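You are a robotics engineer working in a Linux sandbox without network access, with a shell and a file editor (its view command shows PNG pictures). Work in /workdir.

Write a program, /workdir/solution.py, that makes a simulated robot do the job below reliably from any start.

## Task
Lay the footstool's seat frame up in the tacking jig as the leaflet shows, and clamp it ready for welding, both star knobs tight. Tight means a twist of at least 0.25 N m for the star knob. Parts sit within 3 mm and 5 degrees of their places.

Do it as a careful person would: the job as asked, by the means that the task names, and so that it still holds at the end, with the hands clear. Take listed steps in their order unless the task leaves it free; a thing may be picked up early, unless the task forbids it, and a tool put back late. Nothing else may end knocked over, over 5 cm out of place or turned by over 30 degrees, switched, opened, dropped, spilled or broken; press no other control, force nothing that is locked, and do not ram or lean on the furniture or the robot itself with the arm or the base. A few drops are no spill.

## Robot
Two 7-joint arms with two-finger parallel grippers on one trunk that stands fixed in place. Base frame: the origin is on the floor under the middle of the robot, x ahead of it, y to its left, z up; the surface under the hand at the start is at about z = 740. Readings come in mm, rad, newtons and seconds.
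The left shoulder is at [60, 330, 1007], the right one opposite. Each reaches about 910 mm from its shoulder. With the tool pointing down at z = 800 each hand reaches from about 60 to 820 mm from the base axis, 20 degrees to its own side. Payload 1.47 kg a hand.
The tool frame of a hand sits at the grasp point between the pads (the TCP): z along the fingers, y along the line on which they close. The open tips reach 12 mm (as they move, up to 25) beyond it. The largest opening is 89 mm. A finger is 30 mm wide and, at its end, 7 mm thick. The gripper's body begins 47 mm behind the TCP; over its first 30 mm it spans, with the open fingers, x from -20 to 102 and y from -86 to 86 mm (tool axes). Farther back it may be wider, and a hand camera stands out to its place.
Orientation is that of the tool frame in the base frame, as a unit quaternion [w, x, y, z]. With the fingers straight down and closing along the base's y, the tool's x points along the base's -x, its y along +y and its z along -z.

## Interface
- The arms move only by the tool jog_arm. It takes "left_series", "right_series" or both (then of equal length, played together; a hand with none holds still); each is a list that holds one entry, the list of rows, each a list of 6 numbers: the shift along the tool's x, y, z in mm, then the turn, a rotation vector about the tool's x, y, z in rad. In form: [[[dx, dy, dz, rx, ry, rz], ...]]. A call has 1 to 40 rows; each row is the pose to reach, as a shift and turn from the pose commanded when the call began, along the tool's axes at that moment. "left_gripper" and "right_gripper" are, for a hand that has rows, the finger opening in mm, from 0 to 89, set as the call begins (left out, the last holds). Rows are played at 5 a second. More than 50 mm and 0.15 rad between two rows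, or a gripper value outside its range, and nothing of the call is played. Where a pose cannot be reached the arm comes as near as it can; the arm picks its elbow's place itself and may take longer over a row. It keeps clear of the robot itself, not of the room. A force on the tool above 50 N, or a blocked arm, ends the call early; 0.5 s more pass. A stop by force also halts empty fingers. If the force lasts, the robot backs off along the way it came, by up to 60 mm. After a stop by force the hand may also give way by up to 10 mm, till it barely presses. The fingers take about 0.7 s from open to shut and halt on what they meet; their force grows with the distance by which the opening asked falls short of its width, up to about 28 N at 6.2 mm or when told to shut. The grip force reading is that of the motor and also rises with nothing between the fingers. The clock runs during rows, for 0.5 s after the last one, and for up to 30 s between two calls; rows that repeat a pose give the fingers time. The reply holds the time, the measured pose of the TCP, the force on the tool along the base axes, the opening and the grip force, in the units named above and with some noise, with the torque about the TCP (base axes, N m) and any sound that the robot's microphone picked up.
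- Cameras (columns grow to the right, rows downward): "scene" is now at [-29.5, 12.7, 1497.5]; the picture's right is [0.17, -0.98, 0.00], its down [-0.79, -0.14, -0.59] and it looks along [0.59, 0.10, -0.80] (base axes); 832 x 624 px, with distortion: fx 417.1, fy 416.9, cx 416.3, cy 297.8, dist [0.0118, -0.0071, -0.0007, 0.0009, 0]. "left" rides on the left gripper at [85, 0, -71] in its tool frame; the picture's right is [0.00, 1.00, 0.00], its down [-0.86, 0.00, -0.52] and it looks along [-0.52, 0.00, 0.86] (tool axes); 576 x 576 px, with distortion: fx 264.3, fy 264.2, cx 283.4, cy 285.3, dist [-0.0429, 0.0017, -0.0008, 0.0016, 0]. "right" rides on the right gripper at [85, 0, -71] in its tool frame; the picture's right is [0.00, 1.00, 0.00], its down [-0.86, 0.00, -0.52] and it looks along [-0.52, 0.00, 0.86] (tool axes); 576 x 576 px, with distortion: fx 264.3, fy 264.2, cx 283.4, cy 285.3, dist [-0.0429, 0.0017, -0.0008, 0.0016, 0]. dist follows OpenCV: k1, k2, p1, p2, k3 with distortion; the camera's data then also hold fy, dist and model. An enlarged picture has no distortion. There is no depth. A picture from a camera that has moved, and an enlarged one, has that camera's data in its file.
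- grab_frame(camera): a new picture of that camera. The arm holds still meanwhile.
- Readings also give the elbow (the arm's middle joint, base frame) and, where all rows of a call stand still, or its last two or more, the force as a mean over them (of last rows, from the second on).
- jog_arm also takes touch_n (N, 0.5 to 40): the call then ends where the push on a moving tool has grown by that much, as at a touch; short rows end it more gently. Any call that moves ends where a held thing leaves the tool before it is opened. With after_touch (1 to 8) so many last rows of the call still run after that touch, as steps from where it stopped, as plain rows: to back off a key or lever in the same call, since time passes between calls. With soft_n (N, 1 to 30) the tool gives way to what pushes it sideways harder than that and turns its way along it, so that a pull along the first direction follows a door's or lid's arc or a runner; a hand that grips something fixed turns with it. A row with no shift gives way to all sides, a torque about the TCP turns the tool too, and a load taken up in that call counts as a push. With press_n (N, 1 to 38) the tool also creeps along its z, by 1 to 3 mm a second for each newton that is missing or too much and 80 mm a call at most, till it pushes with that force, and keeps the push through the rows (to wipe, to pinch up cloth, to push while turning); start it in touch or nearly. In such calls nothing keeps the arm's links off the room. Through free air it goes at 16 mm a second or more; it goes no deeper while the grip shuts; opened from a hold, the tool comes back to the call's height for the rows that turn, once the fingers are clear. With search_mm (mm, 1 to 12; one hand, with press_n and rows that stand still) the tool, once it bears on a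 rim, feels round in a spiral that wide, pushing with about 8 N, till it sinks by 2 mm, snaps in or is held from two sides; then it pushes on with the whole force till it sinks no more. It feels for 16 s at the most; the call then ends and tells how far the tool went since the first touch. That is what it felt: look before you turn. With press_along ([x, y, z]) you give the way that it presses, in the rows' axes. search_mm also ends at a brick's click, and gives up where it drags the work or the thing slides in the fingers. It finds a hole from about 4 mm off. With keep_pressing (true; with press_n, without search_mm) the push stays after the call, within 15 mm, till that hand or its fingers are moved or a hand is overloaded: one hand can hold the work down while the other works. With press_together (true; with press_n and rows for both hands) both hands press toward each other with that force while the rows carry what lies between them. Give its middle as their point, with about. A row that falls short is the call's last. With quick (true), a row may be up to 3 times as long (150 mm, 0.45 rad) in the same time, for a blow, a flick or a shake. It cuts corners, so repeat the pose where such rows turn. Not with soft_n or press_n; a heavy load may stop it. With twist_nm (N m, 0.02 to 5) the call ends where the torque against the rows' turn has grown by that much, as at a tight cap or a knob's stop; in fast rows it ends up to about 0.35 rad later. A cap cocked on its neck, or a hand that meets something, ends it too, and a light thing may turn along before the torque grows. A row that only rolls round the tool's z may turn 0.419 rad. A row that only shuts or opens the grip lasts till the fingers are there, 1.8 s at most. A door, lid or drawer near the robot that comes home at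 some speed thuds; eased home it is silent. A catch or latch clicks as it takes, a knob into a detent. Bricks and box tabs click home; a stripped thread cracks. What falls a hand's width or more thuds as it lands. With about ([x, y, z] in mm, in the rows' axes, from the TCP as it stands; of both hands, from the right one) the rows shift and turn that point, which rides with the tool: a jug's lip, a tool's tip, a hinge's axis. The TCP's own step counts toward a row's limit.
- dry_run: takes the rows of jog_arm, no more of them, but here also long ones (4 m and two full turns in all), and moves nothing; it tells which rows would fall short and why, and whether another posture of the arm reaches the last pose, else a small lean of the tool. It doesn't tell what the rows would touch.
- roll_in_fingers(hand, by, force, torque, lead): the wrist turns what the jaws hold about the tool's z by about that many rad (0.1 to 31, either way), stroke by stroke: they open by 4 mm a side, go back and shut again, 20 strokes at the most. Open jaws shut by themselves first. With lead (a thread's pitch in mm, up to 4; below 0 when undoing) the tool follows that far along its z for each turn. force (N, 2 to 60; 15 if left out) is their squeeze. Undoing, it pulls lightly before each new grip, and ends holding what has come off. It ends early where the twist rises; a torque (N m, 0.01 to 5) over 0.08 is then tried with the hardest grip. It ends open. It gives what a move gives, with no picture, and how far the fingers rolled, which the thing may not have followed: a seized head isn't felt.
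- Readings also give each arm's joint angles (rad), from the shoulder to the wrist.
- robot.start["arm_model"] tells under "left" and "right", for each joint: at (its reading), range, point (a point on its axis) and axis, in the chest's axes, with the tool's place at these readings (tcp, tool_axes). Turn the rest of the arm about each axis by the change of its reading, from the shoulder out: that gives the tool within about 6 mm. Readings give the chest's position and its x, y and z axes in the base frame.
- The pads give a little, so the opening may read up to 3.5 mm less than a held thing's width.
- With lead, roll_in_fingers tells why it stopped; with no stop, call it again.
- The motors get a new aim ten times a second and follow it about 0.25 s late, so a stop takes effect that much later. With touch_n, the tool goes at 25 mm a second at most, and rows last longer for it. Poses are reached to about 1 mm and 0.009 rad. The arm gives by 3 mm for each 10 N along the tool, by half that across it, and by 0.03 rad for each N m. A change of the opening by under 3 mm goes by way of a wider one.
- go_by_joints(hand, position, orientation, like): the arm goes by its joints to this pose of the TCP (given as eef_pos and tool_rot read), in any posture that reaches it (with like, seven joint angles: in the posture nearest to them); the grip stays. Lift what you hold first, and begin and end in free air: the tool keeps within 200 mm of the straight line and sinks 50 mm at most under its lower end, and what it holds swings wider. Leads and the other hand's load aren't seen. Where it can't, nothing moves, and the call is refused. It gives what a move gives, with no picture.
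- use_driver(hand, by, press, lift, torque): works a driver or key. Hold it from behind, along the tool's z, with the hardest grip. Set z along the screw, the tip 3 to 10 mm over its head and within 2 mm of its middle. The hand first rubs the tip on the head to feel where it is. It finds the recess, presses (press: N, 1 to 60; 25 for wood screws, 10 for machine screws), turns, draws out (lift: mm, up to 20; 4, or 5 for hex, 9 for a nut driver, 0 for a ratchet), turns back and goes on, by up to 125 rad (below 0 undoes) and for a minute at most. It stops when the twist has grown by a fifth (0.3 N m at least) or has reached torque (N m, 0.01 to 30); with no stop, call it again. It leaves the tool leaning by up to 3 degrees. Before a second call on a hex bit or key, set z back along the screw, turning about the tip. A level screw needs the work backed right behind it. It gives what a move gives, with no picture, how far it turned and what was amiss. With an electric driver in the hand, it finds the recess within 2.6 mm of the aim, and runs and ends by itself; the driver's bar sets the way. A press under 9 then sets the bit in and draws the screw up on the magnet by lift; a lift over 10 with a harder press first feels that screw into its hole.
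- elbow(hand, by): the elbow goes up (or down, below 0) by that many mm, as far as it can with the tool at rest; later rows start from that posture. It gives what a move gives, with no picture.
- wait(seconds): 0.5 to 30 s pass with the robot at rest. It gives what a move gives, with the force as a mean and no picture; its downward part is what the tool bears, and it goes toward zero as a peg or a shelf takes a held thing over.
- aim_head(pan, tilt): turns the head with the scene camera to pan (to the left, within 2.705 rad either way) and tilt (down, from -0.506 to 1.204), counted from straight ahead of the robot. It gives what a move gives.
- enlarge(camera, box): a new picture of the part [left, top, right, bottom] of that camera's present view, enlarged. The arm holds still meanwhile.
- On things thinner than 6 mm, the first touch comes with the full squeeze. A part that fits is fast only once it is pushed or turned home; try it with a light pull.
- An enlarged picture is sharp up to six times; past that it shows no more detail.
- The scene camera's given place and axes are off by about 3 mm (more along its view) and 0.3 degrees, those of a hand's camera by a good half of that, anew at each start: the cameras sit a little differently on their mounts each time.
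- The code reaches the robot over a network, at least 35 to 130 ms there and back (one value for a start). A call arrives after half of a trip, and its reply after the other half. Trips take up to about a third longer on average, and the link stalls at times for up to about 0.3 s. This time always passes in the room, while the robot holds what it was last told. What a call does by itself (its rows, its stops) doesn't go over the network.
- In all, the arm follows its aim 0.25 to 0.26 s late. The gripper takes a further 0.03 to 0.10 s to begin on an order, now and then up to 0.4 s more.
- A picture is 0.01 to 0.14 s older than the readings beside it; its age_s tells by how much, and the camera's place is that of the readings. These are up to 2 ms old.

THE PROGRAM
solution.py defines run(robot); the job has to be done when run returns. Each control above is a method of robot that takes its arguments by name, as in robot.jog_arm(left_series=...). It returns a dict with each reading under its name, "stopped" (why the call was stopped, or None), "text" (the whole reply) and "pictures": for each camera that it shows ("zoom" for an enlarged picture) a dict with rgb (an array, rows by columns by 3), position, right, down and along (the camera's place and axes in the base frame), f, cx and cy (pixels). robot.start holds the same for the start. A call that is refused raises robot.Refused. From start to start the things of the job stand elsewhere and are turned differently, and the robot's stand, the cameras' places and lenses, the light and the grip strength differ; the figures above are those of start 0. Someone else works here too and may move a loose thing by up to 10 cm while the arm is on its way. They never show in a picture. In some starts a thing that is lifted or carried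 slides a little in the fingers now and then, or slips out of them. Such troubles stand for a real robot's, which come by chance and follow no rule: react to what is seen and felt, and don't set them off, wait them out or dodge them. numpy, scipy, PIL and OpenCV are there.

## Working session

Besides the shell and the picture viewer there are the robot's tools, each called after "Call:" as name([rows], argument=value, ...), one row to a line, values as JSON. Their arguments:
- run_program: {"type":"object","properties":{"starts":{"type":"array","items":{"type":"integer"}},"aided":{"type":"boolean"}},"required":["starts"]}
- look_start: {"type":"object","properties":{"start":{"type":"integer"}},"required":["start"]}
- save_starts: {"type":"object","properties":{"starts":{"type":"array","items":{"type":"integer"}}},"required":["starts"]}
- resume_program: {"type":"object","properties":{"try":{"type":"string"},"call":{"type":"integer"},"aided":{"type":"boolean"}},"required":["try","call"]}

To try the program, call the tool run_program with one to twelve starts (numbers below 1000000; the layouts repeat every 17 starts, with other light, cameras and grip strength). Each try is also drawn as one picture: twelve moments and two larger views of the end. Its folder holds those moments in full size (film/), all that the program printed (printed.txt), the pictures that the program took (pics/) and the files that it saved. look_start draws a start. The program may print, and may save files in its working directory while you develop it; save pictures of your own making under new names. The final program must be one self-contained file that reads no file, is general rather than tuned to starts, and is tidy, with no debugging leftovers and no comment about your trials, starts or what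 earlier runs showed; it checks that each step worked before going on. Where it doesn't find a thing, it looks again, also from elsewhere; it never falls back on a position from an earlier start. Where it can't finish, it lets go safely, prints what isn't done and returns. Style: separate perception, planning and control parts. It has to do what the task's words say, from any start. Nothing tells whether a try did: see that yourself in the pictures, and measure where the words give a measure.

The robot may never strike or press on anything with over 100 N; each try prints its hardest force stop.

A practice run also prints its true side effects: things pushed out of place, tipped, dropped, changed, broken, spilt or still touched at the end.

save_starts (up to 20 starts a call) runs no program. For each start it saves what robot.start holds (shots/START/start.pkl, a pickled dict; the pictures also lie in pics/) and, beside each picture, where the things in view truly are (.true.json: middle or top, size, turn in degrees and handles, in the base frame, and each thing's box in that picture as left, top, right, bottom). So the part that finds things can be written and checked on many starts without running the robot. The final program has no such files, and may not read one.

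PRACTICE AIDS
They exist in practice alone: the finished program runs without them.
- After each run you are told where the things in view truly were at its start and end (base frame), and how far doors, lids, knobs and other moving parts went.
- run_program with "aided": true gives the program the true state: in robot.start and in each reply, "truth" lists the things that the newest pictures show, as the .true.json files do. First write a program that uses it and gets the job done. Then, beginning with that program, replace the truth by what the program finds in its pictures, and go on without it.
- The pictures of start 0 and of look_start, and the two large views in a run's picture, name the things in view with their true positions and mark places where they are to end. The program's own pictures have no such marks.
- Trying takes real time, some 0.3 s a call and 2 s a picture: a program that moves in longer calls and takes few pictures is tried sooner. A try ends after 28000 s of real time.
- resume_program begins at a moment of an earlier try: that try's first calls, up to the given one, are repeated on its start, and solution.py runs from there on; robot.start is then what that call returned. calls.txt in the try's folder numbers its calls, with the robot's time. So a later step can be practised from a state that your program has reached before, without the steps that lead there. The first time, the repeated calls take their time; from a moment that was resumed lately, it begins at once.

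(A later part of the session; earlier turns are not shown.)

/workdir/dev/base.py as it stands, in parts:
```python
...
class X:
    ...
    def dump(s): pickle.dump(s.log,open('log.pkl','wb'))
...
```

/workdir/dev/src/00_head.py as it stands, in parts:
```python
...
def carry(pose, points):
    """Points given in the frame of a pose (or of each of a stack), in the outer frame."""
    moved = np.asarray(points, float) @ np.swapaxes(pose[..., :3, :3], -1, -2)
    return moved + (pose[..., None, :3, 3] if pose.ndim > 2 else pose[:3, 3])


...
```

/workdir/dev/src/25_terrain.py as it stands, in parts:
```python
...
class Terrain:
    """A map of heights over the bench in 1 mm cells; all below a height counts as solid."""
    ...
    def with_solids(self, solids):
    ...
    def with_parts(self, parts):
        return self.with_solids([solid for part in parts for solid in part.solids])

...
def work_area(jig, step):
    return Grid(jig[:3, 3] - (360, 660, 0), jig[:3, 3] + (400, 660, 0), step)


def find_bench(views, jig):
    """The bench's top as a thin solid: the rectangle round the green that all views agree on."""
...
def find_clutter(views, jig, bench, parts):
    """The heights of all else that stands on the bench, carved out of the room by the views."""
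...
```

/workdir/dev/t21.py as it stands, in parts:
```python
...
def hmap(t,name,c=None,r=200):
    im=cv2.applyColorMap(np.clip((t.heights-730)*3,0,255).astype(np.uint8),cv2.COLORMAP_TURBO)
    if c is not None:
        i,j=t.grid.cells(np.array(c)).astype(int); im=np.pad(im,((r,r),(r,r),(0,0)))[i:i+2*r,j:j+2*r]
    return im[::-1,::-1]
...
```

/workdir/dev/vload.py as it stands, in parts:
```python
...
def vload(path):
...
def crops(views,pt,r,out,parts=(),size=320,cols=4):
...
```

Call:
run_program(starts=[35,36,37,38,42,44,47,48])

```text
start 35: the program ran to its end; ended at 1393 s after 554 calls; force stops 0; side effects: none; picture: runs/017_start35/film.png
truly, at the start (base frame, mm): blue stop pin middle [403.0, 507.0, 772.0], turned -107.0 degrees; blue stop pin middle [357.0, 302.0, 747.0], turned 90.0 degrees; blue stop pin middle [542.0, 405.0, 772.0], turned -141.0 degrees; blue stop pin middle [369.0, 526.0, 762.0], turned -74.0 degrees; long tube middle [555.0, 295.0, 760.0], turned 0.0 degrees; short tube middle [398.0, 197.0, 760.0], turned 65.0 degrees; red clamp bar middle [610.0, 543.0, 746.0], turned 1.0 degrees; long tube middle [555.0, -115.0, 760.0], turned 0.0 degrees; short tube middle [688.0, 382.0, 760.0], turned -149.0 degrees; red clamp bar middle [615.0, -225.0, 756.0], turned 0.0 degrees; thin tube middle [368.0, -214.0, 747.0], turned 94.0 degrees; thin tube middle [715.0, -163.0, 757.0], turned 175.0 degrees; thin tube middle [427.0, 20.0, 757.0], turned -90.0 degrees; round leg socket middle [369.0, 58.0, 761.0], turned -82.0 degrees; round leg socket middle [698.0, -337.0, 771.0], turned 37.0 degrees; round leg socket middle [701.0, -269.0, 771.0], turned 3.0 degrees
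truly, at the end (base frame, mm): blue stop pin middle [688.0, 201.0, 780.0], turned -16.0 degrees; blue stop pin middle [492.0, -20.0, 780.0], turned 169.0 degrees; blue stop pin middle [492.0, 200.0, 780.0], turned -138.0 degrees; blue stop pin middle [688.0, -20.0, 780.0], turned 1.0 degrees; long tube middle [671.0, 90.0, 776.0], turned 90.0 degrees; short tube middle [590.0, -40.0, 776.0], turned 0.0 degrees; red clamp bar middle [591.0, 12.0, 792.0], turned 180.0 degrees; long tube middle [509.0, 91.0, 776.0], turned -90.0 degrees; short tube middle [590.0, 220.0, 776.0], turned -180.0 degrees; red clamp bar middle [589.0, 169.0, 792.0], turned -179.0 degrees; thin tube middle [590.0, 45.0, 773.0], turned -180.0 degrees; thin tube middle [588.0, 136.0, 773.0], turned -180.0 degrees; thin tube middle [589.0, 91.0, 773.0], turned 0.0 degrees; round leg socket middle [647.0, 196.0, 787.0], turned -143.0 degrees; round leg socket middle [533.0, 196.0, 787.0], turned 156.0 degrees; round leg socket middle [534.0, -16.0, 787.0], turned 107.0 degrees
Looking again, as the fingers missed a star knob.
The frame is laid up and clamped.

start 36: the program ran to its end; ended at 1309 s after 506 calls; force stops 0; side effects: none; picture: runs/017_start36/film.png
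truly, at the start (base frame, mm): blue stop pin middle [440.0, 392.0, 772.0], turned 108.0 degrees; blue stop pin middle [393.0, 247.0, 772.0], turned 154.0 degrees; blue stop pin middle [483.0, 482.0, 762.0], turned -159.0 degrees; blue stop pin middle [422.0, 495.0, 762.0], turned 126.0 degrees; long tube middle [555.0, 245.0, 760.0], turned 0.0 degrees; short tube middle [471.0, 298.0, 760.0], turned 0.0 degrees; red clamp bar middle [646.0, 411.0, 756.0], turned 36.0 degrees; long tube middle [555.0, -165.0, 760.0], turned 0.0 degrees; short tube middle [639.0, 298.0, 760.0], turned 0.0 degrees; red clamp bar middle [615.0, -275.0, 756.0], turned 0.0 degrees; thin tube middle [365.0, -129.0, 747.0], turned -85.0 degrees; thin tube middle [492.0, -333.0, 757.0], turned -16.0 degrees; thin tube middle [440.0, 49.0, 757.0], turned -91.0 degrees; round leg socket middle [421.0, -57.0, 771.0], turned -39.0 degrees; round leg socket middle [499.0, -207.0, 771.0], turned 88.0 degrees; round leg socket middle [361.0, -352.0, 752.0], turned 90.0 degrees
truly, at the end (base frame, mm): blue stop pin middle [492.0, -71.0, 780.0], turned 168.0 degrees; blue stop pin middle [492.0, 150.0, 780.0], turned -56.0 degrees; blue stop pin middle [688.0, -71.0, 780.0], turned 126.0 degrees; blue stop pin middle [688.0, 150.0, 780.0], turned -39.0 degrees; long tube middle [671.0, 40.0, 776.0], turned -90.0 degrees; short tube middle [591.0, 170.0, 776.0], turned 0.0 degrees; red clamp bar middle [591.0, 118.0, 792.0], turned 0.0 degrees; long tube middle [510.0, 40.0, 776.0], turned 90.0 degrees; short tube middle [591.0, -90.0, 776.0], turned 0.0 degrees; red clamp bar middle [591.0, -38.0, 792.0], turned 0.0 degrees; thin tube middle [590.0, 39.0, 773.0], turned 0.0 degrees; thin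 tube middle [590.0, 85.0, 773.0], turned 180.0 degrees; thin tube middle [590.0, -4.0, 773.0], turned -180.0 degrees; round leg socket middle [647.0, 147.0, 787.0], turned 82.0 degrees; round leg socket middle [534.0, -67.0, 787.0], turned 88.0 degrees; round leg socket middle [533.0, 146.0, 787.0], turned -15.0 degrees
Looking again, as the fingers missed a short tube.
The frame is laid up and clamped.

start 37: the program ran to its end; ended at 1619 s after 621 calls; force stops 0; side effects: none; picture: runs/017_start37/film.png
truly, at the start (base frame, mm): blue stop pin middle [371.0, 266.0, 762.0], turned 149.0 degrees; blue stop pin middle [411.0, 270.0, 772.0], turned 126.0 degrees; blue stop pin middle [393.0, 74.0, 772.0], turned -163.0 degrees; blue stop pin middle [360.0, 111.0, 747.0], turned 88.0 degrees; long tube middle [566.0, 149.0, 760.0], turned 0.0 degrees; short tube middle [471.0, 198.0, 760.0], turned 0.0 degrees; red clamp bar middle [659.0, 295.0, 756.0], turned -163.0 degrees; long tube middle [555.0, -265.0, 760.0], turned 0.0 degrees; short tube middle [732.0, 205.0, 759.0], turned 7.0 degrees; red clamp bar middle [615.0, -375.0, 756.0], turned 0.0 degrees; thin tube middle [471.0, -318.0, 757.0], turned 0.0 degrees; thin tube middle [639.0, -318.0, 757.0], turned 0.0 degrees; thin tube middle [408.0, -99.0, 757.0], turned -49.0 degrees; round leg socket middle [421.0, -423.0, 771.0], turned -121.0 degrees; round leg socket middle [371.0, -194.0, 761.0], turned 93.0 degrees; round leg socket middle [473.0, -455.0, 771.0], turned 176.0 degrees
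truly, at the end (base frame, mm): blue stop pin middle [688.0, -170.0, 780.0], turned -45.0 degrees; blue stop pin middle [688.0, 50.0, 780.0], turned -70.0 degrees; blue stop pin middle [492.0, -170.0, 780.0], turned 167.0 degrees; blue stop pin middle [492.0, 51.0, 780.0], turned -77.0 degrees; long tube middle [509.0, -59.0, 776.0], turned 90.0 degrees; short tube middle [591.0, -189.0, 776.0], turned 0.0 degrees; red clamp bar middle [590.0, 18.0, 792.0], turned -180.0 degrees; long tube middle [671.0, -60.0, 776.0], turned -90.0 degrees; short tube middle [592.0, 70.0, 776.0], turned 0.0 degrees; red clamp bar middle [590.0, -138.0, 792.0], turned 0.0 degrees; thin tube middle [591.0, -59.0, 773.0], turned 0.0 degrees; thin tube middle [591.0, -15.0, 773.0], turned 0.0 degrees; thin tube middle [590.0, -105.0, 773.0], turned 1.0 degrees; round leg socket middle [533.0, -167.0, 787.0], turned -61.0 degrees; round leg socket middle [647.0, 47.0, 787.0], turned 137.0 degrees; round leg socket middle [647.0, -167.0, 787.0], turned 108.0 degrees
Looking again, as a long tube does not seem to sit in its place.
Looking again, as a leg socket would not go into its place.
The frame is laid up and clamped.

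start 38: the program ran to its end; ended at 1815 s after 722 calls; force stops 0; side effects: none; picture: runs/017_start38/film.png
truly, at the start (base frame, mm): blue stop pin middle [232.0, 139.0, 762.0], turned -42.0 degrees; blue stop pin middle [269.0, 409.0, 772.0], turned -166.0 degrees; blue stop pin middle [214.0, 216.0, 762.0], turned -145.0 degrees; blue stop pin middle [208.0, 423.0, 762.0], turned -100.0 degrees; long tube middle [405.0, 195.0, 760.0], turned 0.0 degrees; short tube middle [321.0, 248.0, 760.0], turned 0.0 degrees; red clamp bar middle [443.0, 434.0, 746.0], turned -2.0 degrees; long tube middle [552.0, -370.0, 760.0], turned 3.0 degrees; short tube middle [532.0, 343.0, 760.0], turned -34.0 degrees; red clamp bar middle [465.0, -325.0, 756.0], turned 0.0 degrees; thin tube middle [223.0, -387.0, 747.0], turned 96.0 degrees; thin tube middle [489.0, -268.0, 757.0], turned 0.0 degrees; thin tube middle [277.0, -80.0, 757.0], turned -90.0 degrees; round leg socket middle [432.0, -435.0, 771.0], turned 113.0 degrees; round leg socket middle [241.0, -91.0, 771.0], turned -159.0 degrees; round leg socket middle [324.0, -394.0, 771.0], turned 43.0 degrees
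truly, at the end (base frame, mm): blue stop pin middle [342.0, 101.0, 780.0], turned -28.0 degrees; blue stop pin middle [538.0, -120.0, 780.0], turned 14.0 degrees; blue stop pin middle [538.0, 100.0, 780.0], turned 128.0 degrees; blue stop pin middle [342.0, -120.0, 780.0], turned 170.0 degrees; long tube middle [359.0, -10.0, 776.0], turned 90.0 degrees; short tube middle [440.0, -139.0, 776.0], turned 0.0 degrees; red clamp bar middle [440.0, -88.0, 792.0], turned 0.0 degrees; long tube middle [521.0, -10.0, 776.0], turned 90.0 degrees; short tube middle [440.0, 120.0, 776.0], turned 0.0 degrees; red clamp bar middle [440.0, 69.0, 792.0], turned 0.0 degrees; thin tube middle [441.0, -10.0, 773.0], turned 0.0 degrees; thin tube middle [440.0, 35.0, 773.0], turned 180.0 degrees; thin tube middle [440.0, -55.0, 773.0], turned -180.0 degrees; round leg socket middle [497.0, -116.0, 787.0], turned -113.0 degrees; round leg socket middle [497.0, 97.0, 787.0], turned 60.0 degrees; round leg socket middle [384.0, 97.0, 787.0], turned 59.0 degrees
Looking again, as the left arm was stopped: stopped in row 7 (left hand): the held thing left the tool; the commanded pose is now the measured one.
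Looking again, as the right arm was stopped: stopped in row 7 (right hand): the held thing left the tool; the commanded pose is now the measured one.
Looking again, as the left arm was stopped: stopped in row 6 (left hand): the held thing left the tool; the commanded pose is now the measured one.
Looking again, as the fingers touched something on the way to a clamp bar.
The frame is laid up and clamped.

start 42: the program ran to its end; ended at 589 s after 276 calls; force stops 0; side effects: none; picture: runs/017_start42/film.png
truly, at the start (base frame, mm): blue stop pin middle [642.0, 542.0, 747.0], turned 172.0 degrees; blue stop pin middle [671.0, 556.0, 762.0], turned 2.0 degrees; blue stop pin middle [780.0, 283.0, 762.0], turned 16.0 degrees; blue stop pin middle [589.0, 420.0, 772.0], turned 132.0 degrees; long tube middle [605.0, 295.0, 760.0], turned 0.0 degrees; short tube middle [521.0, 348.0, 760.0], turned 0.0 degrees; red clamp bar middle [742.0, 460.0, 756.0], turned -150.0 degrees; long tube middle [605.0, -115.0, 760.0], turned 0.0 degrees; short tube middle [476.0, 140.0, 760.0], turned 72.0 degrees; red clamp bar middle [868.0, -251.0, 746.0], turned 90.0 degrees; thin tube middle [521.0, -168.0, 757.0], turned 0.0 degrees; thin tube middle [689.0, -168.0, 757.0], turned 0.0 degrees; thin tube middle [412.0, 153.0, 747.0], turned -91.0 degrees; round leg socket middle [628.0, -337.0, 771.0], turned 58.0 degrees; round leg socket middle [464.0, -364.0, 761.0], turned 6.0 degrees; round leg socket middle [699.0, -218.0, 771.0], turned -88.0 degrees
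truly, at the end (base frame, mm): blue stop pin middle [543.0, 201.0, 780.0], turned 109.0 degrees; blue stop pin middle [651.0, 569.0, 747.0], turned 61.0 degrees; blue stop pin middle [737.0, 200.0, 780.0], turned 106.0 degrees; blue stop pin middle [542.0, -20.0, 780.0], turned 118.0 degrees; long tube middle [605.0, 295.0, 760.0], turned 0.0 degrees; short tube middle [521.0, 348.0, 760.0], turned 0.0 degrees; red clamp bar middle [742.0, 460.0, 756.0], turned -150.0 degrees; long tube middle [605.0, -115.0, 760.0], turned 0.0 degrees; short tube middle [476.0, 140.0, 760.0], turned 72.0 degrees; red clamp bar middle [868.0, -251.0, 746.0], turned 90.0 degrees; thin tube middle [521.0, -168.0, 757.0], turned 0.0 degrees; thin tube middle [689.0, -168.0, 757.0], turned 0.0 degrees; thin tube middle [412.0, 153.0, 747.0], turned -91.0 degrees; round leg socket middle [628.0, -337.0, 771.0], turned 58.0 degrees; round leg socket middle [464.0, -364.0, 761.0], turned 6.0 degrees; round leg socket middle [699.0, -218.0, 771.0], turned -88.0 degrees
Looking again, as the left arm was stopped: stopped in row 6 (left hand): the held thing left the tool; the commanded pose is now the measured one.
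Looking again, as no stop pin can be brought to its place.
Looking again, as no stop pin can be brought to its place.
Looking again, as no stop pin can be brought to its place.
Looking again, as no stop pin can be brought to its place.
Stopped, as no stop pin can be brought to its place.
Not done: stop pins, long tubes, short tubes, thin tubes, leg sockets, clamp bars, star knobs.

start 44: the program ran to its end; ended at 1317 s after 520 calls; force stops 0; side effects: none; picture: runs/017_start44/film.png
truly, at the start (base frame, mm): blue stop pin middle [487.0, 441.0, 762.0], turned -180.0 degrees; blue stop pin middle [707.0, 353.0, 772.0], turned 96.0 degrees; blue stop pin middle [469.0, 293.0, 762.0], turned 134.0 degrees; blue stop pin middle [578.0, 327.0, 772.0], turned -112.0 degrees; long tube middle [655.0, 195.0, 760.0], turned 0.0 degrees; short tube middle [517.0, 90.0, 760.0], turned -70.0 degrees; red clamp bar middle [715.0, 305.0, 756.0], turned 0.0 degrees; long tube middle [655.0, -215.0, 760.0], turned 0.0 degrees; short tube middle [667.0, 242.0, 760.0], turned 176.0 degrees; red clamp bar middle [715.0, -325.0, 756.0], turned 0.0 degrees; thin tube middle [526.0, -347.0, 757.0], turned -177.0 degrees; thin tube middle [739.0, -268.0, 757.0], turned 0.0 degrees; thin tube middle [503.0, -93.0, 757.0], turned 112.0 degrees; round leg socket middle [778.0, -398.0, 771.0], turned -35.0 degrees; round leg socket middle [463.0, -390.0, 761.0], turned -41.0 degrees; round leg socket middle [539.0, -458.0, 761.0], turned -165.0 degrees
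truly, at the end (base frame, mm): blue stop pin middle [592.0, 100.0, 780.0], turned -179.0 degrees; blue stop pin middle [592.0, -120.0, 780.0], turned -69.0 degrees; blue stop pin middle [787.0, -120.0, 780.0], turned 164.0 degrees; blue stop pin middle [788.0, 101.0, 780.0], turned 129.0 degrees; long tube middle [770.0, -10.0, 776.0], turned 90.0 degrees; short tube middle [689.0, -139.0, 776.0], turned -180.0 degrees; red clamp bar middle [689.0, 68.0, 792.0], turned 0.0 degrees; long tube middle [609.0, -10.0, 776.0], turned 90.0 degrees; short tube middle [690.0, 120.0, 776.0], turned -180.0 degrees; red clamp bar middle [691.0, -87.0, 792.0], turned 0.0 degrees; thin tube middle [690.0, -10.0, 773.0], turned -180.0 degrees; thin tube middle [690.0, -55.0, 773.0], turned 0.0 degrees; thin tube middle [690.0, 35.0, 773.0], turned 0.0 degrees; round leg socket middle [747.0, 98.0, 787.0], turned -35.0 degrees; round leg socket middle [747.0, -116.0, 787.0], turned -101.0 degrees; round leg socket middle [633.0, -116.0, 787.0], turned -120.0 degrees
Looking again, as the left arm was stopped: out of reach.
Looking again, as there is no clear way for the left hand.
Looking again, as the left arm was stopped: out of reach.
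Looking again, as the left arm was stopped: out of reach.
Looking again, as the left arm was stopped: out of reach.
The frame is laid up and clamped.

start 47: the program ran to its end; ended at 1677 s after 676 calls; force stops 0; side effects: none; picture: runs/017_start47/film.png
truly, at the start (base frame, mm): blue stop pin middle [460.0, 173.0, 762.0], turned -91.0 degrees; blue stop pin middle [456.0, 88.0, 747.0], turned 90.0 degrees; blue stop pin middle [526.0, 88.0, 772.0], turned -140.0 degrees; blue stop pin middle [648.0, 361.0, 772.0], turned 37.0 degrees; long tube middle [691.0, 146.0, 760.0], turned 1.0 degrees; short tube middle [571.0, 198.0, 760.0], turned 0.0 degrees; red clamp bar middle [715.0, 255.0, 756.0], turned 0.0 degrees; long tube middle [655.0, -265.0, 760.0], turned 0.0 degrees; short tube middle [739.0, 198.0, 760.0], turned 0.0 degrees; red clamp bar middle [915.0, -396.0, 746.0], turned 71.0 degrees; thin tube middle [571.0, -318.0, 757.0], turned 0.0 degrees; thin tube middle [718.0, -500.0, 747.0], turned 178.0 degrees; thin tube middle [525.0, -173.0, 757.0], turned 111.0 degrees; round leg socket middle [540.0, -448.0, 771.0], turned 108.0 degrees; round leg socket middle [470.0, -344.0, 761.0], turned -179.0 degrees; round leg socket middle [738.0, -358.0, 771.0], turned 44.0 degrees
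truly, at the end (base frame, mm): blue stop pin middle [788.0, -170.0, 780.0], turned -122.0 degrees; blue stop pin middle [592.0, -170.0, 780.0], turned 131.0 degrees; blue stop pin middle [788.0, 51.0, 780.0], turned 145.0 degrees; blue stop pin middle [592.0, 51.0, 780.0], turned -83.0 degrees; long tube middle [771.0, -60.0, 776.0], turned 90.0 degrees; short tube middle [688.0, -190.0, 776.0], turned 0.0 degrees; red clamp bar middle [691.0, -138.0, 792.0], turned -180.0 degrees; long tube middle [609.0, -60.0, 776.0], turned 90.0 degrees; short tube middle [691.0, 70.0, 776.0], turned 0.0 degrees; red clamp bar middle [691.0, 18.0, 792.0], turned 0.0 degrees; thin tube middle [690.0, -60.0, 773.0], turned 0.0 degrees; thin tube middle [689.0, -105.0, 773.0], turned 180.0 degrees; thin tube middle [689.0, -15.0, 773.0], turned -180.0 degrees; round leg socket middle [633.0, 46.0, 787.0], turned 122.0 degrees; round leg socket middle [746.0, -166.0, 787.0], turned 105.0 degrees; round leg socket middle [746.0, 47.0, 787.0], turned 149.0 degrees
Looking again, as the fingers touched something on the way to a clamp bar.
The frame is laid up and clamped.

start 48: the program ran to its end; ended at 634 s after 285 calls; force stops 0; side effects: none; picture: runs/017_start48/film.png
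truly, at the start (base frame, mm): blue stop pin middle [404.0, 141.0, 772.0], turned 108.0 degrees; blue stop pin middle [415.0, 437.0, 762.0], turned 37.0 degrees; blue stop pin middle [748.0, 175.0, 747.0], turned -91.0 degrees; blue stop pin middle [356.0, 337.0, 747.0], turned 90.0 degrees; long tube middle [555.0, 195.0, 760.0], turned 0.0 degrees; short tube middle [471.0, 248.0, 760.0], turned 0.0 degrees; red clamp bar middle [615.0, 305.0, 756.0], turned 0.0 degrees; long tube middle [555.0, -215.0, 760.0], turned 0.0 degrees; short tube middle [639.0, 248.0, 760.0], turned 0.0 degrees; red clamp bar middle [615.0, -325.0, 756.0], turned 0.0 degrees; thin tube middle [471.0, -268.0, 757.0], turned 0.0 degrees; thin tube middle [754.0, -331.0, 747.0], turned -106.0 degrees; thin tube middle [427.0, -80.0, 757.0], turned -90.0 degrees; round leg socket middle [684.0, -456.0, 761.0], turned -137.0 degrees; round leg socket middle [537.0, -422.0, 771.0], turned 170.0 degrees; round leg socket middle [617.0, -279.0, 771.0], turned -133.0 degrees
truly, at the end (base frame, mm): blue stop pin middle [493.0, 101.0, 780.0], turned -117.0 degrees; blue stop pin middle [688.0, 100.0, 780.0], turned -129.0 degrees; blue stop pin middle [803.0, 240.0, 747.0], turned -26.0 degrees; blue stop pin middle [493.0, -119.0, 780.0], turned -147.0 degrees; long tube middle [555.0, 195.0, 760.0], turned 0.0 degrees; short tube middle [471.0, 248.0, 760.0], turned 0.0 degrees; red clamp bar middle [615.0, 305.0, 756.0], turned 0.0 degrees; long tube middle [555.0, -215.0, 760.0], turned 0.0 degrees; short tube middle [639.0, 248.0, 760.0], turned 0.0 degrees; red clamp bar middle [615.0, -325.0, 756.0], turned 0.0 degrees; thin tube middle [471.0, -268.0, 757.0], turned 0.0 degrees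; thin tube middle [754.0, -331.0, 747.0], turned -106.0 degrees; thin tube middle [427.0, -80.0, 757.0], turned -90.0 degrees; round leg socket middle [684.0, -456.0, 761.0], turned -137.0 degrees; round leg socket middle [537.0, -422.0, 771.0], turned 170.0 degrees; round leg socket middle [617.0, -279.0, 771.0], turned -133.0 degrees
Looking again, as the fingers missed a stop pin.
Looking again, as the fingers missed a stop pin.
Looking again, as no stop pin can be brought to its place.
Looking again, as no stop pin can be brought to its place.
Looking again, as no stop pin can be brought to its place.
Stopped, as no stop pin can be brought to its place.
Not done: stop pins, long tubes, short tubes, thin tubes, leg sockets, clamp bars, star knobs.
```

```bash
cd /workdir/runs; for s in 42 48; do echo == $s; cut -c1-190 017_start$s/log.txt | tail -42; done; grep -h END 017_*/log.txt
```

```text
== 42
[60 128] MOVE stop pin lying [642.0, 542.0, 747.0] > None left c6.8 lean 25/25 open 19.0
[63 143]   loose m0.98 d [0.3, 0.6, 0.0] deg [0.0, -0.0, -0.0]
[65 147]   grip 13.6 27.5 F [0.6, -0.3, 0.3]
[69 154]   hand m0.54 d [0.2, -0.0, -0.1] deg [-0.0, -0.0, -0.0]
[71 158]   feel True err [-0.1, -0.3, 4.0] 3N
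[75 161]   loose m0.71 d [0.1, -0.3, 0.0] deg [0.0, 0.0, 0.2]
[75 161] MOVE stop pin upright [589.0, 420.0, 772.0] > 0 left c0.2 lean 0/0 open 24.0
[77 166]   loose m1.00 d [0.1, -0.0, -0.0] deg [0.0, 0.0, 0.0]
[81 172]   grip 14.3 27.9 F [-0.5, 0.4, 0.8]
[85 178]   hand m0.61 d [-0.2, 0.0, -0.1] deg [0.0, 0.0, 0.0]
[89 186]   feel False err [-0.1, -0.1, 1.6] 4N
[93 189]   seat m1.00 d [-0.4, 0.0, 0.1] deg [-0.1, -0.2, -0.0]
[93 189] MOVE stop pin upright [671.0, 556.0, 762.0] > 3 left c0.5 lean 20/20 open 24.0
[95 195]   loose m0.99 d [-0.1, 0.4, 0.0] deg [-0.0, 0.0, -0.0]
[99 201]   grip 13.9 27.8 F [0.1, 0.4, 1.1]
[100 203]   stop: stopped in row 6 (left hand): the held thing left the tool; cmd is now the measured one [669.7, 552.4, 845.2] F [-0.3, 0.0, 0.8] w 0.0
[100 203] TROUBLE the left arm was stopped: stopped in row 6 (left hand): the held thing left the tool; the commanded  [0.0, 88.8]
[128 267] STOCK 19 placed 1 jig [640.03, 90.18, 766.16] real 346
[128 267]    new stop pin [651.1, 568.9, 747.0] yaw -42.0 z axis [-0.88, 0.48, -0.0] m 0.96 None
[128 267] MOVE stop pin upright [780.0, 284.0, 762.0] > 3 left c2.7 lean 40/40 open 19.0
[130 276]   loose m0.93 d [0.9, -0.5, 0.0] deg [-0.0, 0.0, 0.0]
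[134 282]   grip 14.0 28.0 F [-0.5, 0.2, 0.3]
[139 297]   hand m0.62 d [0.0, 0.1, 0.1] deg [-0.0, 0.0, 0.0]
[144 306]   feel False err [0.3, 0.3, 1.1] 4N
[148 309]   seat m0.95 d [0.7, 0.9, -0.4] deg [-0.1, 0.0, -0.0]
[148 309] MOVE stop pin lying [470.0, 10.0, 757.0] > 1 right c3.0 lean 35/55 open 24.0
[153 333]   loose m0.99 d [-0.3, 0.8, -0.0] deg [-0.0, -0.0, 0.1]
[158 340]   grip 13.5 28.2 F [0.2, 0.1, -0.6]
[162 349]   hand m0.66 d [-0.3, -0.1, 0.4] deg [-0.0, 0.0, -0.0]
[166 356]   feel True err [0.4, 0.2, 7.7] 4N
[167 358]   feel False err [0.1, 0.3, 1.7] 9N
[171 361]   seat m1.00 d [0.8, 1.0, -0.2] deg [0.0, -0.3, -0.0]
[171 361] TROUBLE no stop pin can be brought to its place [19.0, 18.9]
[199 424] STOCK 19 placed 3 jig [640.03, 90.18, 766.16] real 522
[199 424] TROUBLE no stop pin can be brought to its place [88.2, 89.0]
[225 481] STOCK 19 placed 3 jig [640.03, 90.18, 766.16] real 581
[225 481] TROUBLE no stop pin can be brought to its place [88.2, 89.0]
[250 533] STOCK 19 placed 3 jig [640.03, 90.18, 766.16] real 638
[250 533] TROUBLE no stop pin can be brought to its place [88.2, 89.0]
[276 589] STOCK 19 placed 3 jig [640.03, 90.18, 766.16] real 699
[276 589] TROUBLE no stop pin can be brought to its place [88.2, 89.0]
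[276 589] END real 699 cpu 46 rss 283
== 48
[64 147]   grip 13.4 23.4 F [0.2, -0.3, 1.1]
[68 153]   hand m0.69 d [-0.1, -0.0, 0.4] deg [-0.0, -0.3, -0.0]
[70 157]   feel True err [-1.0, -0.1, 4.3] 3N
[74 160]   loose m0.68 d [-1.4, -0.0, -0.0] deg [-0.0, -0.0, -0.3]
[74 160] MOVE stop pin lying [749.0, 175.0, 747.0] > None left c7.9 lean 25/25 open 24.0
[77 171]   loose m1.00 d [-0.6, -0.2, 0.0] deg [-0.0, -0.0, -0.2]
[82 179]   grip 0.0 19.4 F [0.5, -0.2, 0.5]
[82 179] TROUBLE the fingers missed a stop pin [0.0, 89.0]
[111 246] STOCK 19 placed 0 jig [590.06, -10.0, 765.93] real 310
[111 246]    new stop pin [807.7, 245.3, 747.8] yaw -175.0 z axis [0.47, 0.88, -0.07] m 0.97 None
[111 246] MOVE stop pin lying [808.0, 245.0, 748.0] > None left c10.6 lean 12/3 open 54.0
[113 256]   loose m0.94 d [-0.9, -0.2, -0.0] deg [0.0, -0.0, -1.5]
[116 262]   grip 36.3 23.6 F [-0.9, 0.1, 3.0]
[116 262] TROUBLE the fingers missed a stop pin [36.3, 89.0]
[145 326] STOCK 19 placed 0 jig [590.06, -10.0, 765.93] real 393
[145 326]    new stop pin [803.1, 241.0, 747.8] yaw -176.0 z axis [0.48, 0.87, -0.07] m 0.96 None
[145 326] MOVE stop pin upright [404.0, 141.0, 772.0] > 1 right c0.2 lean 0/0 open 24.0
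[147 335]   loose m0.99 d [-0.0, 0.1, -0.0] deg [0.0, 0.0, -0.0]
[152 343]   grip 14.0 24.0 F [-0.4, 0.0, -0.1]
[156 350]   hand m0.77 d [0.1, -0.1, 0.1] deg [-0.0, 0.1, -0.0]
[160 359]   feel False err [0.6, 0.6, 1.4] 4N
[164 362]   seat m1.00 d [0.5, 0.1, -0.5] deg [-0.0, -0.0, 0.0]
[164 362] MOVE stop pin upright [415.0, 437.0, 762.0] > 3 left c0.3 lean 0/0 open 24.0
[168 378]   loose m1.00 d [0.1, 0.1, 0.0] deg [0.0, 0.0, -0.0]
[171 384]   grip 13.9 24.1 F [-0.3, -0.1, -0.7]
[176 392]   hand m0.89 d [-0.2, -0.0, -0.1] deg [-0.0, -0.0, 0.0]
[180 401]   feel False err [0.3, 0.2, 1.7] 4N
[184 404]   seat m1.00 d [0.2, 0.3, -0.2] deg [0.2, 0.1, -0.0]
[184 404] MOVE stop pin lying [418.0, 30.0, 757.0] > 0 right c2.5 lean 65/25 open 24.0
[189 428]   loose m0.94 d [1.4, -0.1, -0.0] deg [-0.0, 0.0, -0.2]
[192 434]   grip 13.5 23.6 F [0.1, -0.3, -0.6]
[197 447]   hand m0.90 d [1.9, -0.0, 0.3] deg [-0.0, 1.0, -0.0]
[201 455]   feel True err [0.7, -0.4, 0.7] 4N
[205 458]   seat m1.00 d [0.4, 0.4, -0.0] deg [-0.0, 0.1, 0.0]
[205 458] TROUBLE no stop pin can be brought to its place [18.7, 18.5]
[233 521] STOCK 19 placed 3 jig [590.06, -10.0, 765.93] real 614
[233 521] TROUBLE no stop pin can be brought to its place [88.7, 88.8]
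[259 576] STOCK 19 placed 3 jig [590.06, -10.0, 765.93] real 673
[259 576] TROUBLE no stop pin can be brought to its place [88.7, 88.8]
[285 634] STOCK 19 placed 3 jig [590.06, -10.0, 765.93] real 732
[285 634] TROUBLE no stop pin can be brought to its place [88.7, 88.8]
[285 634] END real 732 cpu 49 rss 282
[554 1393] END real 1934 cpu 83 rss 283
[506 1309] END real 1817 cpu 88 rss 283
[621 1619] END real 2508 cpu 106 rss 283
[722 1815] END real 2381 cpu 86 rss 283
[276 589] END real 699 cpu 46 rss 283
[520 1317] END real 1928 cpu 101 rss 283
[676 1677] END real 2235 cpu 85 rss 282
[285 634] END real 732 cpu 49 rss 282
```

```bash
cd /workdir/dev && cat > t25.py <<'EOF'
from vload import *
from t21 import hmap
def stock(path):
    d=vload(path); jig=d['jig']; V=d['views']
    bench=S.find_bench(V,jig); fix=[bench]+[S.carry(jig,x) for x in S.JIG_SOLIDS]
    ground=S.Terrain(S.work_area(jig,1.0),S.find_clutter(V,jig,bench,d['parts'])).with_solids(fix)
    return jig,d['parts'],ground,V
if __name__=='__main__':
    ims=[]
    for f,c in (('017_start42/v276',(651,569,747)),('017_start48/v285',(803,241,747))):
        jig,parts,ground,V=stock(f'/workdir/runs/{f}_stock.pkl')
        pickle.dump((jig,[(p.kind.name,p.pose,p.place) for p in parts],ground.heights),open(f'/workdir/data/case{f[9:11]}.pkl','wb'))
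        ims.append(cv2.resize(hmap(ground.with_parts(parts),'',c,100),(400,400),interpolation=0))
        crops(V,c,100,'/tmp/b.png',[],400,2); ims.append(cv2.imread('/tmp/b.png')[:400])
    cv2.imwrite('/tmp/a.png',np.vstack([np.hstack(ims[:2]),np.hstack(ims[2:])]))
EOF
python3 t25.py
```

```text
(no output)
```

View /tmp/a.png

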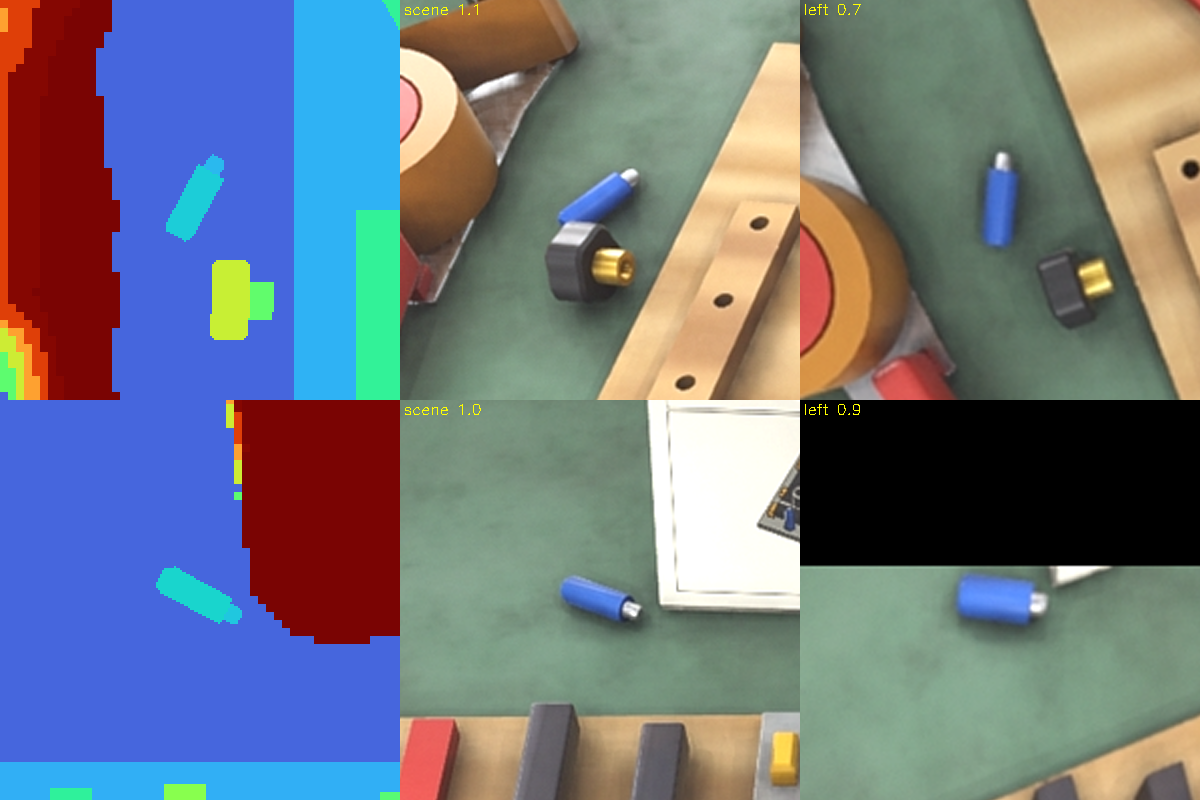

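```bash
cd /workdir/runs && for s in 35 36 37 38 44 47; do echo == $s; grep -n -B4 -A3 "TROUBLE" 017_start$s/log.txt | cut -d' ' -f1,3- | cut -c1-170 | grep -v "seat m1\|seat m0.9\|STOCK"; done
```

```text
== 35
118-[446 MOVE star knob upright [602.0, -176.0, 765.0] > 0 right c0.3 lean 0/0 open 48.0
119-[450   loose m0.92 d [0.0, -0.4, 0.0] deg [0.0, 0.0, -0.1]
120-[453   grip 0.1 20.9 F [-1.1, 0.1, 0.6]
121:[453 TROUBLE the fingers missed a star knob [24.7, 0.1]
123-[481    new star knob [650.2, -106.1, 765.0] yaw 63.0 z axis [0.0, -0.0, 1.0] m 0.98 None
124-[481 MOVE star knob upright [650.0, -106.0, 765.0] > 0 right c0.3 lean 0/0 open 48.0
== 36
37-[185   seat m0.53 d [0.7, -0.9, 0.1] deg [-0.1, -0.1, 0.2]
38-[185 MOVE short tube upright [471.0, 298.0, 760.0] > 0 left c0.3 lean 0/0 open 30.0
39-[187   loose m0.97 d [0.2, 0.2, -0.0] deg [-0.0, -0.0, 0.1]
40-[190   grip 0.0 22.5 F [0.6, 0.1, 0.2]
41:[190 TROUBLE the fingers missed a short tube [0.0, 24.4]
43-[218    new short tube [500.8, 228.1, 760.0] yaw -0.0 z axis [0.0, -0.0, 1.0] m 0.99 None
44-[218 MOVE short tube upright [639.0, 298.0, 760.0] > 0 left c0.2 lean 0/0 open 30.0
== 37
33-[153   feel True err [0.1, 0.1, 3.8] 9N
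34-[154   SEARCH [507.9, -76.4, 805.0] [0.9, -3.3, -0.8] 
35-[155   feel True err [-1.8, 2.1, 0.0] 3N
36-[159   seat m-0.25 d [-1.4, -0.0, 0.5] deg [0.8, -0.1, -0.1]
37:[159 TROUBLE a long tube does not seem to sit in its place [24.6, 18.6]
39-[188 MOVE long tube upright [555.0, -265.0, 760.0] > 1 right c0.8 lean 0/0 open 30.0
40-[190   loose m0.83 d [0.2, 0.2, -0.0] deg [0.0, -0.0, -0.0]
--
97-[356   feel True err [-0.3, 0.0, 12.1] 9N
98-[357   SEARCH [530.4, 51.7, 824.3] [1.2, -1.0, -0.4] 
99-[360   hand m0.93 d [-0.3, -0.0, 0.4] deg [0.0, -0.1, -0.0]
100-[362   feel True err [-2.3, 0.6, 3.5] 3N
101:[363 TROUBLE a leg socket would not go into its place [24.2, 24.1]
102-[365   feel False err [-0.6, -0.5, 2.0] 3N
104-[394    new long tube [508.1, -17.3, 782.8] yaw 89.0 z axis [-0.0, -0.05, 1.0] m 0.68 None
== 38
78-[321 MOVE leg socket upright [241.0, -91.0, 771.0] > 3 left c0.3 lean 0/0 open 35.0
79-[325   loose m0.54 d [-0.2, 0.1, -0.0] deg [0.0, 0.0, 0.0]
80-[330   grip 24.7 20.6 F [0.1, 0.3, 0.0]
81-[332   stop: stopped in row 7 (left hand): the held thing left the tool; cmd is now the measured one [326.9, -28.5, 884.3] F [1.6, 1.6, -0.9] w 0.0
82:[332 TROUBLE the left arm was stopped: stopped in row 7 (left hand): the held thing left the tool; the commanded  [0.0, 19.2]
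84-[359    new leg socket [243.1, -70.3, 771.0] yaw -0.0 z axis [0.0, -0.0, 1.0] m 0.93 None
85-[359 MOVE leg socket upright [243.0, -70.0, 771.0] > 3 left c0.3 lean 0/0 open 35.0
--
112-[437 MOVE clamp bar upright [465.0, -325.0, 756.0] > 1 right c0.7 lean 0/0 open 30.0
113-[439   loose m0.99 d [0.2, -0.3, -0.0] deg [-0.0, -0.0, 0.0]
114-[444   grip 20.1 20.6 F [0.5, 0.8, 0.1]
115-[446   stop: stopped in row 7 (right hand): the held thing left the tool; cmd is now the measured one [455.3, -186.8, 867.4] F [0.4, 2.9, 0.0] w 0.0
116:[446 TROUBLE the right arm was stopped: stopped in row 7 (right hand): the held thing left the tool; the commande [29.6, 0.0]
118-[473    new clamp bar [464.3, -327.3, 755.9] yaw -1.0 z axis [0.0, -0.0, 1.0] m 0.98 None
119-[473 MOVE clamp bar upright [464.0, -327.0, 756.0] > 1 right c0.9 lean 0/0 open 30.0
--
130-[527 MOVE clamp bar upright [458.0, 443.0, 746.0] > 0 left c6.5 lean 30/30 open 25.0
131-[529   loose m1.00 d [0.3, -0.7, 0.0] deg [-0.0, -0.0, -0.0]
132-[532   grip 19.8 20.4 F [0.4, -0.1, 0.4]
133-[533   stop: stopped in row 6 (left hand): the held thing left the tool; cmd is now the measured one [458.0, 441.2, 832.7] F [0.4, -0.7, -0.4] w 0.0
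134:[533 TROUBLE the left arm was stopped: stopped in row 6 (left hand): the held thing left the tool; the commanded  [0.0, 88.6]
136-[561 SLIDE clamp bar [458.0, 443.0, 746.0] > [538.0, 443.0, 746.0] [-2.0, -2.0] left 30
137-[564   loose m1.00 d [-0.6, -0.6, -0.0] deg [-0.0, -0.0, -0.1]
--
140-[597 MOVE clamp bar upright [538.0, 443.0, 746.0] > 0 left c3.1 lean 0/0 open 30.0
141-[599   loose m1.00 d [0.3, -0.9, -0.0] deg [-0.0, -0.0, -0.1]
142-[603   feel True err [0.1, -0.5, 4.4] 3N
143:[603 TROUBLE the fingers touched something on the way to a clamp bar [30.5, 88.6]
145-[631 MOVE clamp bar upright [538.0, 443.0, 746.0] > 0 left c5.2 lean 0/0 open 25.0
146-[633   loose m1.00 d [0.2, -0.6, -0.0] deg [-0.0, -0.0, -0.0]
== 44
113-[384   loose m0.62 d [-0.4, -0.3, -0.0] deg [0.0, 0.0, 0.7]
114-[387   grip 38.4 27.9 F [-0.3, 0.6, 0.1]
115-[391   hand m0.95 d [0.8, -0.1, -1.6] deg [-22.7, 1.1, 2.0]
116-[392   stop: left hand out of reach, approached as far as the arm can [518.4, -117.9, 819.8] F [-0.4, -0.8, 0.0] w 38.4
117:[392 TROUBLE the left arm was stopped: out of reach [38.4, 24.9]
118:[392 TROUBLE there is no clear way for the left hand [38.4, 24.9]
119-[393   feel True err [0.2, 0.4, 13.9] 3N
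120:[395 TROUBLE there is no clear way for the left hand [43.2, 24.9]
121-[396   stop: left hand out of reach, approached as far as the arm can [516.2, -116.5, 843.6] F [-0.3, 0.4, 0.0] w 43.2
122:[396 TROUBLE the left arm was stopped: out of reach [43.2, 24.9]
123-[397   stop: left hand out of reach, approached as far as the arm can [515.0, -114.3, 858.4] F [0.6, 0.7, -0.3] w 43.2
124:[397 TROUBLE the left arm was stopped: out of reach [43.2, 24.9]
125-[398   stop: left hand out of reach, approached as far as the arm can [513.4, -114.6, 866.0] F [-0.4, 0.3, -0.7] w 43.2
126:[398 TROUBLE the left arm was stopped: out of reach [43.2, 24.9]
128-[425    new star knob [521.6, -110.1, 767.6] yaw -92.0 z axis [-0.7, -0.71, 0.0] m 0.91 None
129-[425 MOVE star knob upright [838.0, -429.0, 755.0] > None right c2.1 lean 30/30 open 48.0
== 47
110-[425   seat m0.74 d [-0.6, 0.3, -0.5] deg [0.0, -0.2, -0.0]
111-[425 MOVE clamp bar upright [715.0, 255.0, 756.0] > 1 left c1.1 lean 0/0 open 30.0
112-[428   loose m0.97 d [0.3, 0.0, -0.0] deg [-0.0, -0.0, -0.0]
113-[430   feel True err [0.5, -0.5, 2.3] 3N
114:[430 TROUBLE the fingers touched something on the way to a clamp bar [29.8, 29.0]
116-[457    new clamp bar [672.8, 289.6, 756.0] yaw 3.0 z axis [0.0, 0.0, 1.0] m 0.99 None
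117-[457 SLIDE clamp bar [914.0, -396.0, 746.0] > [890.0, -383.0, 746.0] [71.0, 54.0] right 43
```

```bash
cd /workdir/runs && sed -n '27,39p;84,135p' 017_start37/log.txt | cut -d' ' -f1,3- | cut -c1-150; ls 017_start37 | grep "^d1[4-9]"
```

```text
[138   loose m0.83 d [0.3, 0.5, -0.0] deg [-0.0, -0.0, -0.0]
[141   grip 19.9 28.0 F [0.8, 0.6, 1.8]
[146   hand m0.61 d [-18.7, -0.0, 0.3] deg [0.0, -0.3, 0.0]
[150   feel True err [-0.0, 1.5, 4.8] 4N
[151   feel True err [0.1, -0.3, 4.7] 9N
[152   SEARCH [507.2, -73.2, 805.5] [-3.4, 4.8, -0.7] 
[153   feel True err [0.1, 0.1, 3.8] 9N
[154   SEARCH [507.9, -76.4, 805.0] [0.9, -3.3, -0.8] 
[155   feel True err [-1.8, 2.1, 0.0] 3N
[159   seat m-0.25 d [-1.4, -0.0, 0.5] deg [0.8, -0.1, -0.1]
[159 TROUBLE a long tube does not seem to sit in its place [24.6, 18.6]
[188 STOCK 19 placed 5 jig [589.94, -59.8, 766.25] real 584
[188 MOVE long tube upright [555.0, -265.0, 760.0] > 1 right c0.8 lean 0/0 open 30.0
[328 MOVE leg socket upright [615.0, -467.0, 771.0] > 1 right c0.3 lean 0/0 open 35.0
[330   loose m0.82 d [0.6, 0.3, 0.0] deg [-0.0, -0.0, -0.0]
[334   grip 24.8 27.6 F [-0.4, -0.1, 0.0]
[338   hand m0.97 d [-0.3, -0.4, -0.1] deg [0.1, -0.1, -0.0]
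[342   feel True err [-0.2, 0.2, 8.6] 4N
[343   feel True err [0.0, 0.0, 8.5] 9N
[344   SEARCH [535.0, 46.5, 820.8] [2.3, -0.6, -0.6] 
[345   feel True err [-0.3, -0.1, 8.3] 9N
[346   SEARCH [539.2, 42.2, 820.3] [4.7, -4.3, -0.6] 
[349   hand m0.95 d [2.9, -0.1, 0.4] deg [0.0, 16.1, -0.0]
[353   feel True err [-0.5, 0.6, 12.2] 4N
[354   feel True err [0.1, -0.3, 12.2] 9N
[355   SEARCH [529.4, 52.4, 824.5] [-0.8, 0.5, 0.0] 
[356   feel True err [-0.3, 0.0, 12.1] 9N
[357   SEARCH [530.4, 51.7, 824.3] [1.2, -1.0, -0.4] 
[360   hand m0.93 d [-0.3, -0.0, 0.4] deg [0.0, -0.1, -0.0]
[362   feel True err [-2.3, 0.6, 3.5] 3N
[363 TROUBLE a leg socket would not go into its place [24.2, 24.1]
[365   feel False err [-0.6, -0.5, 2.0] 3N
[394 STOCK 19 placed 11 jig [589.94, -59.8, 766.25] real 1249
[394    new long tube [508.1, -17.3, 782.8] yaw 89.0 z axis [-0.0, -0.05, 1.0] m 0.68 None
[394 MOVE long tube upright [508.0, -17.0, 783.0] > 0 right c3.8 lean 33/30 open 30.0
[396   loose m0.00 d [0.0, 0.0, 0.0] deg [-0.0, 0.0, 0.0]
[398   loose m0.65 d [-0.2, 0.2, 0.0] deg [0.0, -0.0, -0.1]
[401   grip 19.8 27.8 F [-0.4, -0.1, 0.0]
[407   hand m0.81 d [-3.9, -0.8, 2.8] deg [-0.2, -0.8, -0.1]
[411   feel True err [1.0, -0.1, 5.9] 4N
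[412   feel True err [0.0, 0.2, 5.5] 9N
[413   SEARCH [508.6, -86.0, 802.7] [-2.4, -4.0, -4.5] it sank and bears again, or is held from two sides; the commanded pose
[414   feel True err [-0.9, -4.1, 0.5] 3N
[418   seat m0.66 d [-1.2, -0.0, -0.6] deg [0.2, -0.1, 0.0]
[418 MOVE leg socket upright [371.0, -194.0, 761.0] > 3 left c0.3 lean 0/0 open 35.0
[423   loose m0.88 d [0.1, 0.1, -0.0] deg [0.0, 0.0, -0.0]
[426   grip 24.6 28.7 F [0.6, 0.9, -0.5]
[430   hand m0.87 d [-0.3, -0.2, 0.3] deg [0.0, -0.3, -0.0]
[436   feel False err [-0.2, -0.5, 0.8] 4N
[440   seat m0.56 d [-0.2, 0.3, -0.7] deg [0.3, 0.2, 0.0]
[440 MOVE leg socket upright [615.0, -467.0, 771.0] > 1 right c0.3 lean 0/0 open 35.0
[443   loose m0.84 d [-0.1, 0.4, 0.0] deg [-0.0, -0.0, -0.0]
[446   grip 24.9 27.6 F [-0.2, 0.3, -0.1]
[450   hand m0.85 d [-0.3, 0.2, 0.1] deg [-0.0, -0.1, 0.0]
[456   feel False err [0.4, 0.2, 0.9] 4N
[460   seat m0.69 d [0.7, -1.0, -1.5] deg [-0.1, -0.3, -0.0]
[460 MOVE leg socket upright [422.0, -423.0, 771.0] > 0 right c0.3 lean 0/0 open 35.0
[462   loose m0.91 d [-0.2, -0.0, -0.0] deg [0.0, -0.0, -0.0]
[467   grip 23.9 27.7 F [0.6, 0.1, 0.0]
[471   hand m0.80 d [0.2, -0.0, 0.1] deg [0.0, -0.2, -0.0]
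[475   feel False err [-0.4, -0.3, 1.1] 4N
[479   seat m0.63 d [-0.2, -0.6, -1.2] deg [0.6, 0.0, 0.0]
[479 MOVE clamp bar upright [615.0, -375.0, 756.0] > 0 right c0.7 lean 0/0 open 30.0
[481   loose m0.98 d [0.2, 0.3, -0.0] deg [0.0, -0.0, -0.0]
[485   grip 19.8 28.4 F [-0.2, 0.0, -0.2]
d146_hand.jpg
d159_seat.jpg
d190_loose.jpg
d199_hand.jpg
```

```bash
cd /workdir/runs/017_start37 && sed -n '26p' log.txt; python3 - <<'EOF'
import cv2,numpy as np
ims=[cv2.imread(f) for f in ('d138_loose.jpg','d146_hand.jpg','d159_seat.jpg')]
w=max(i.shape[1] for i in ims)
cv2.imwrite('/tmp/a.png',np.vstack([np.pad(i,((0,0),(0,w-i.shape[1]),(0,0))) for i in ims]))
EOF
```

```text
[134 265] MOVE long tube upright [566.0, 149.0, 760.0] > 0 left c0.8 lean 0/0 open 30.0
```

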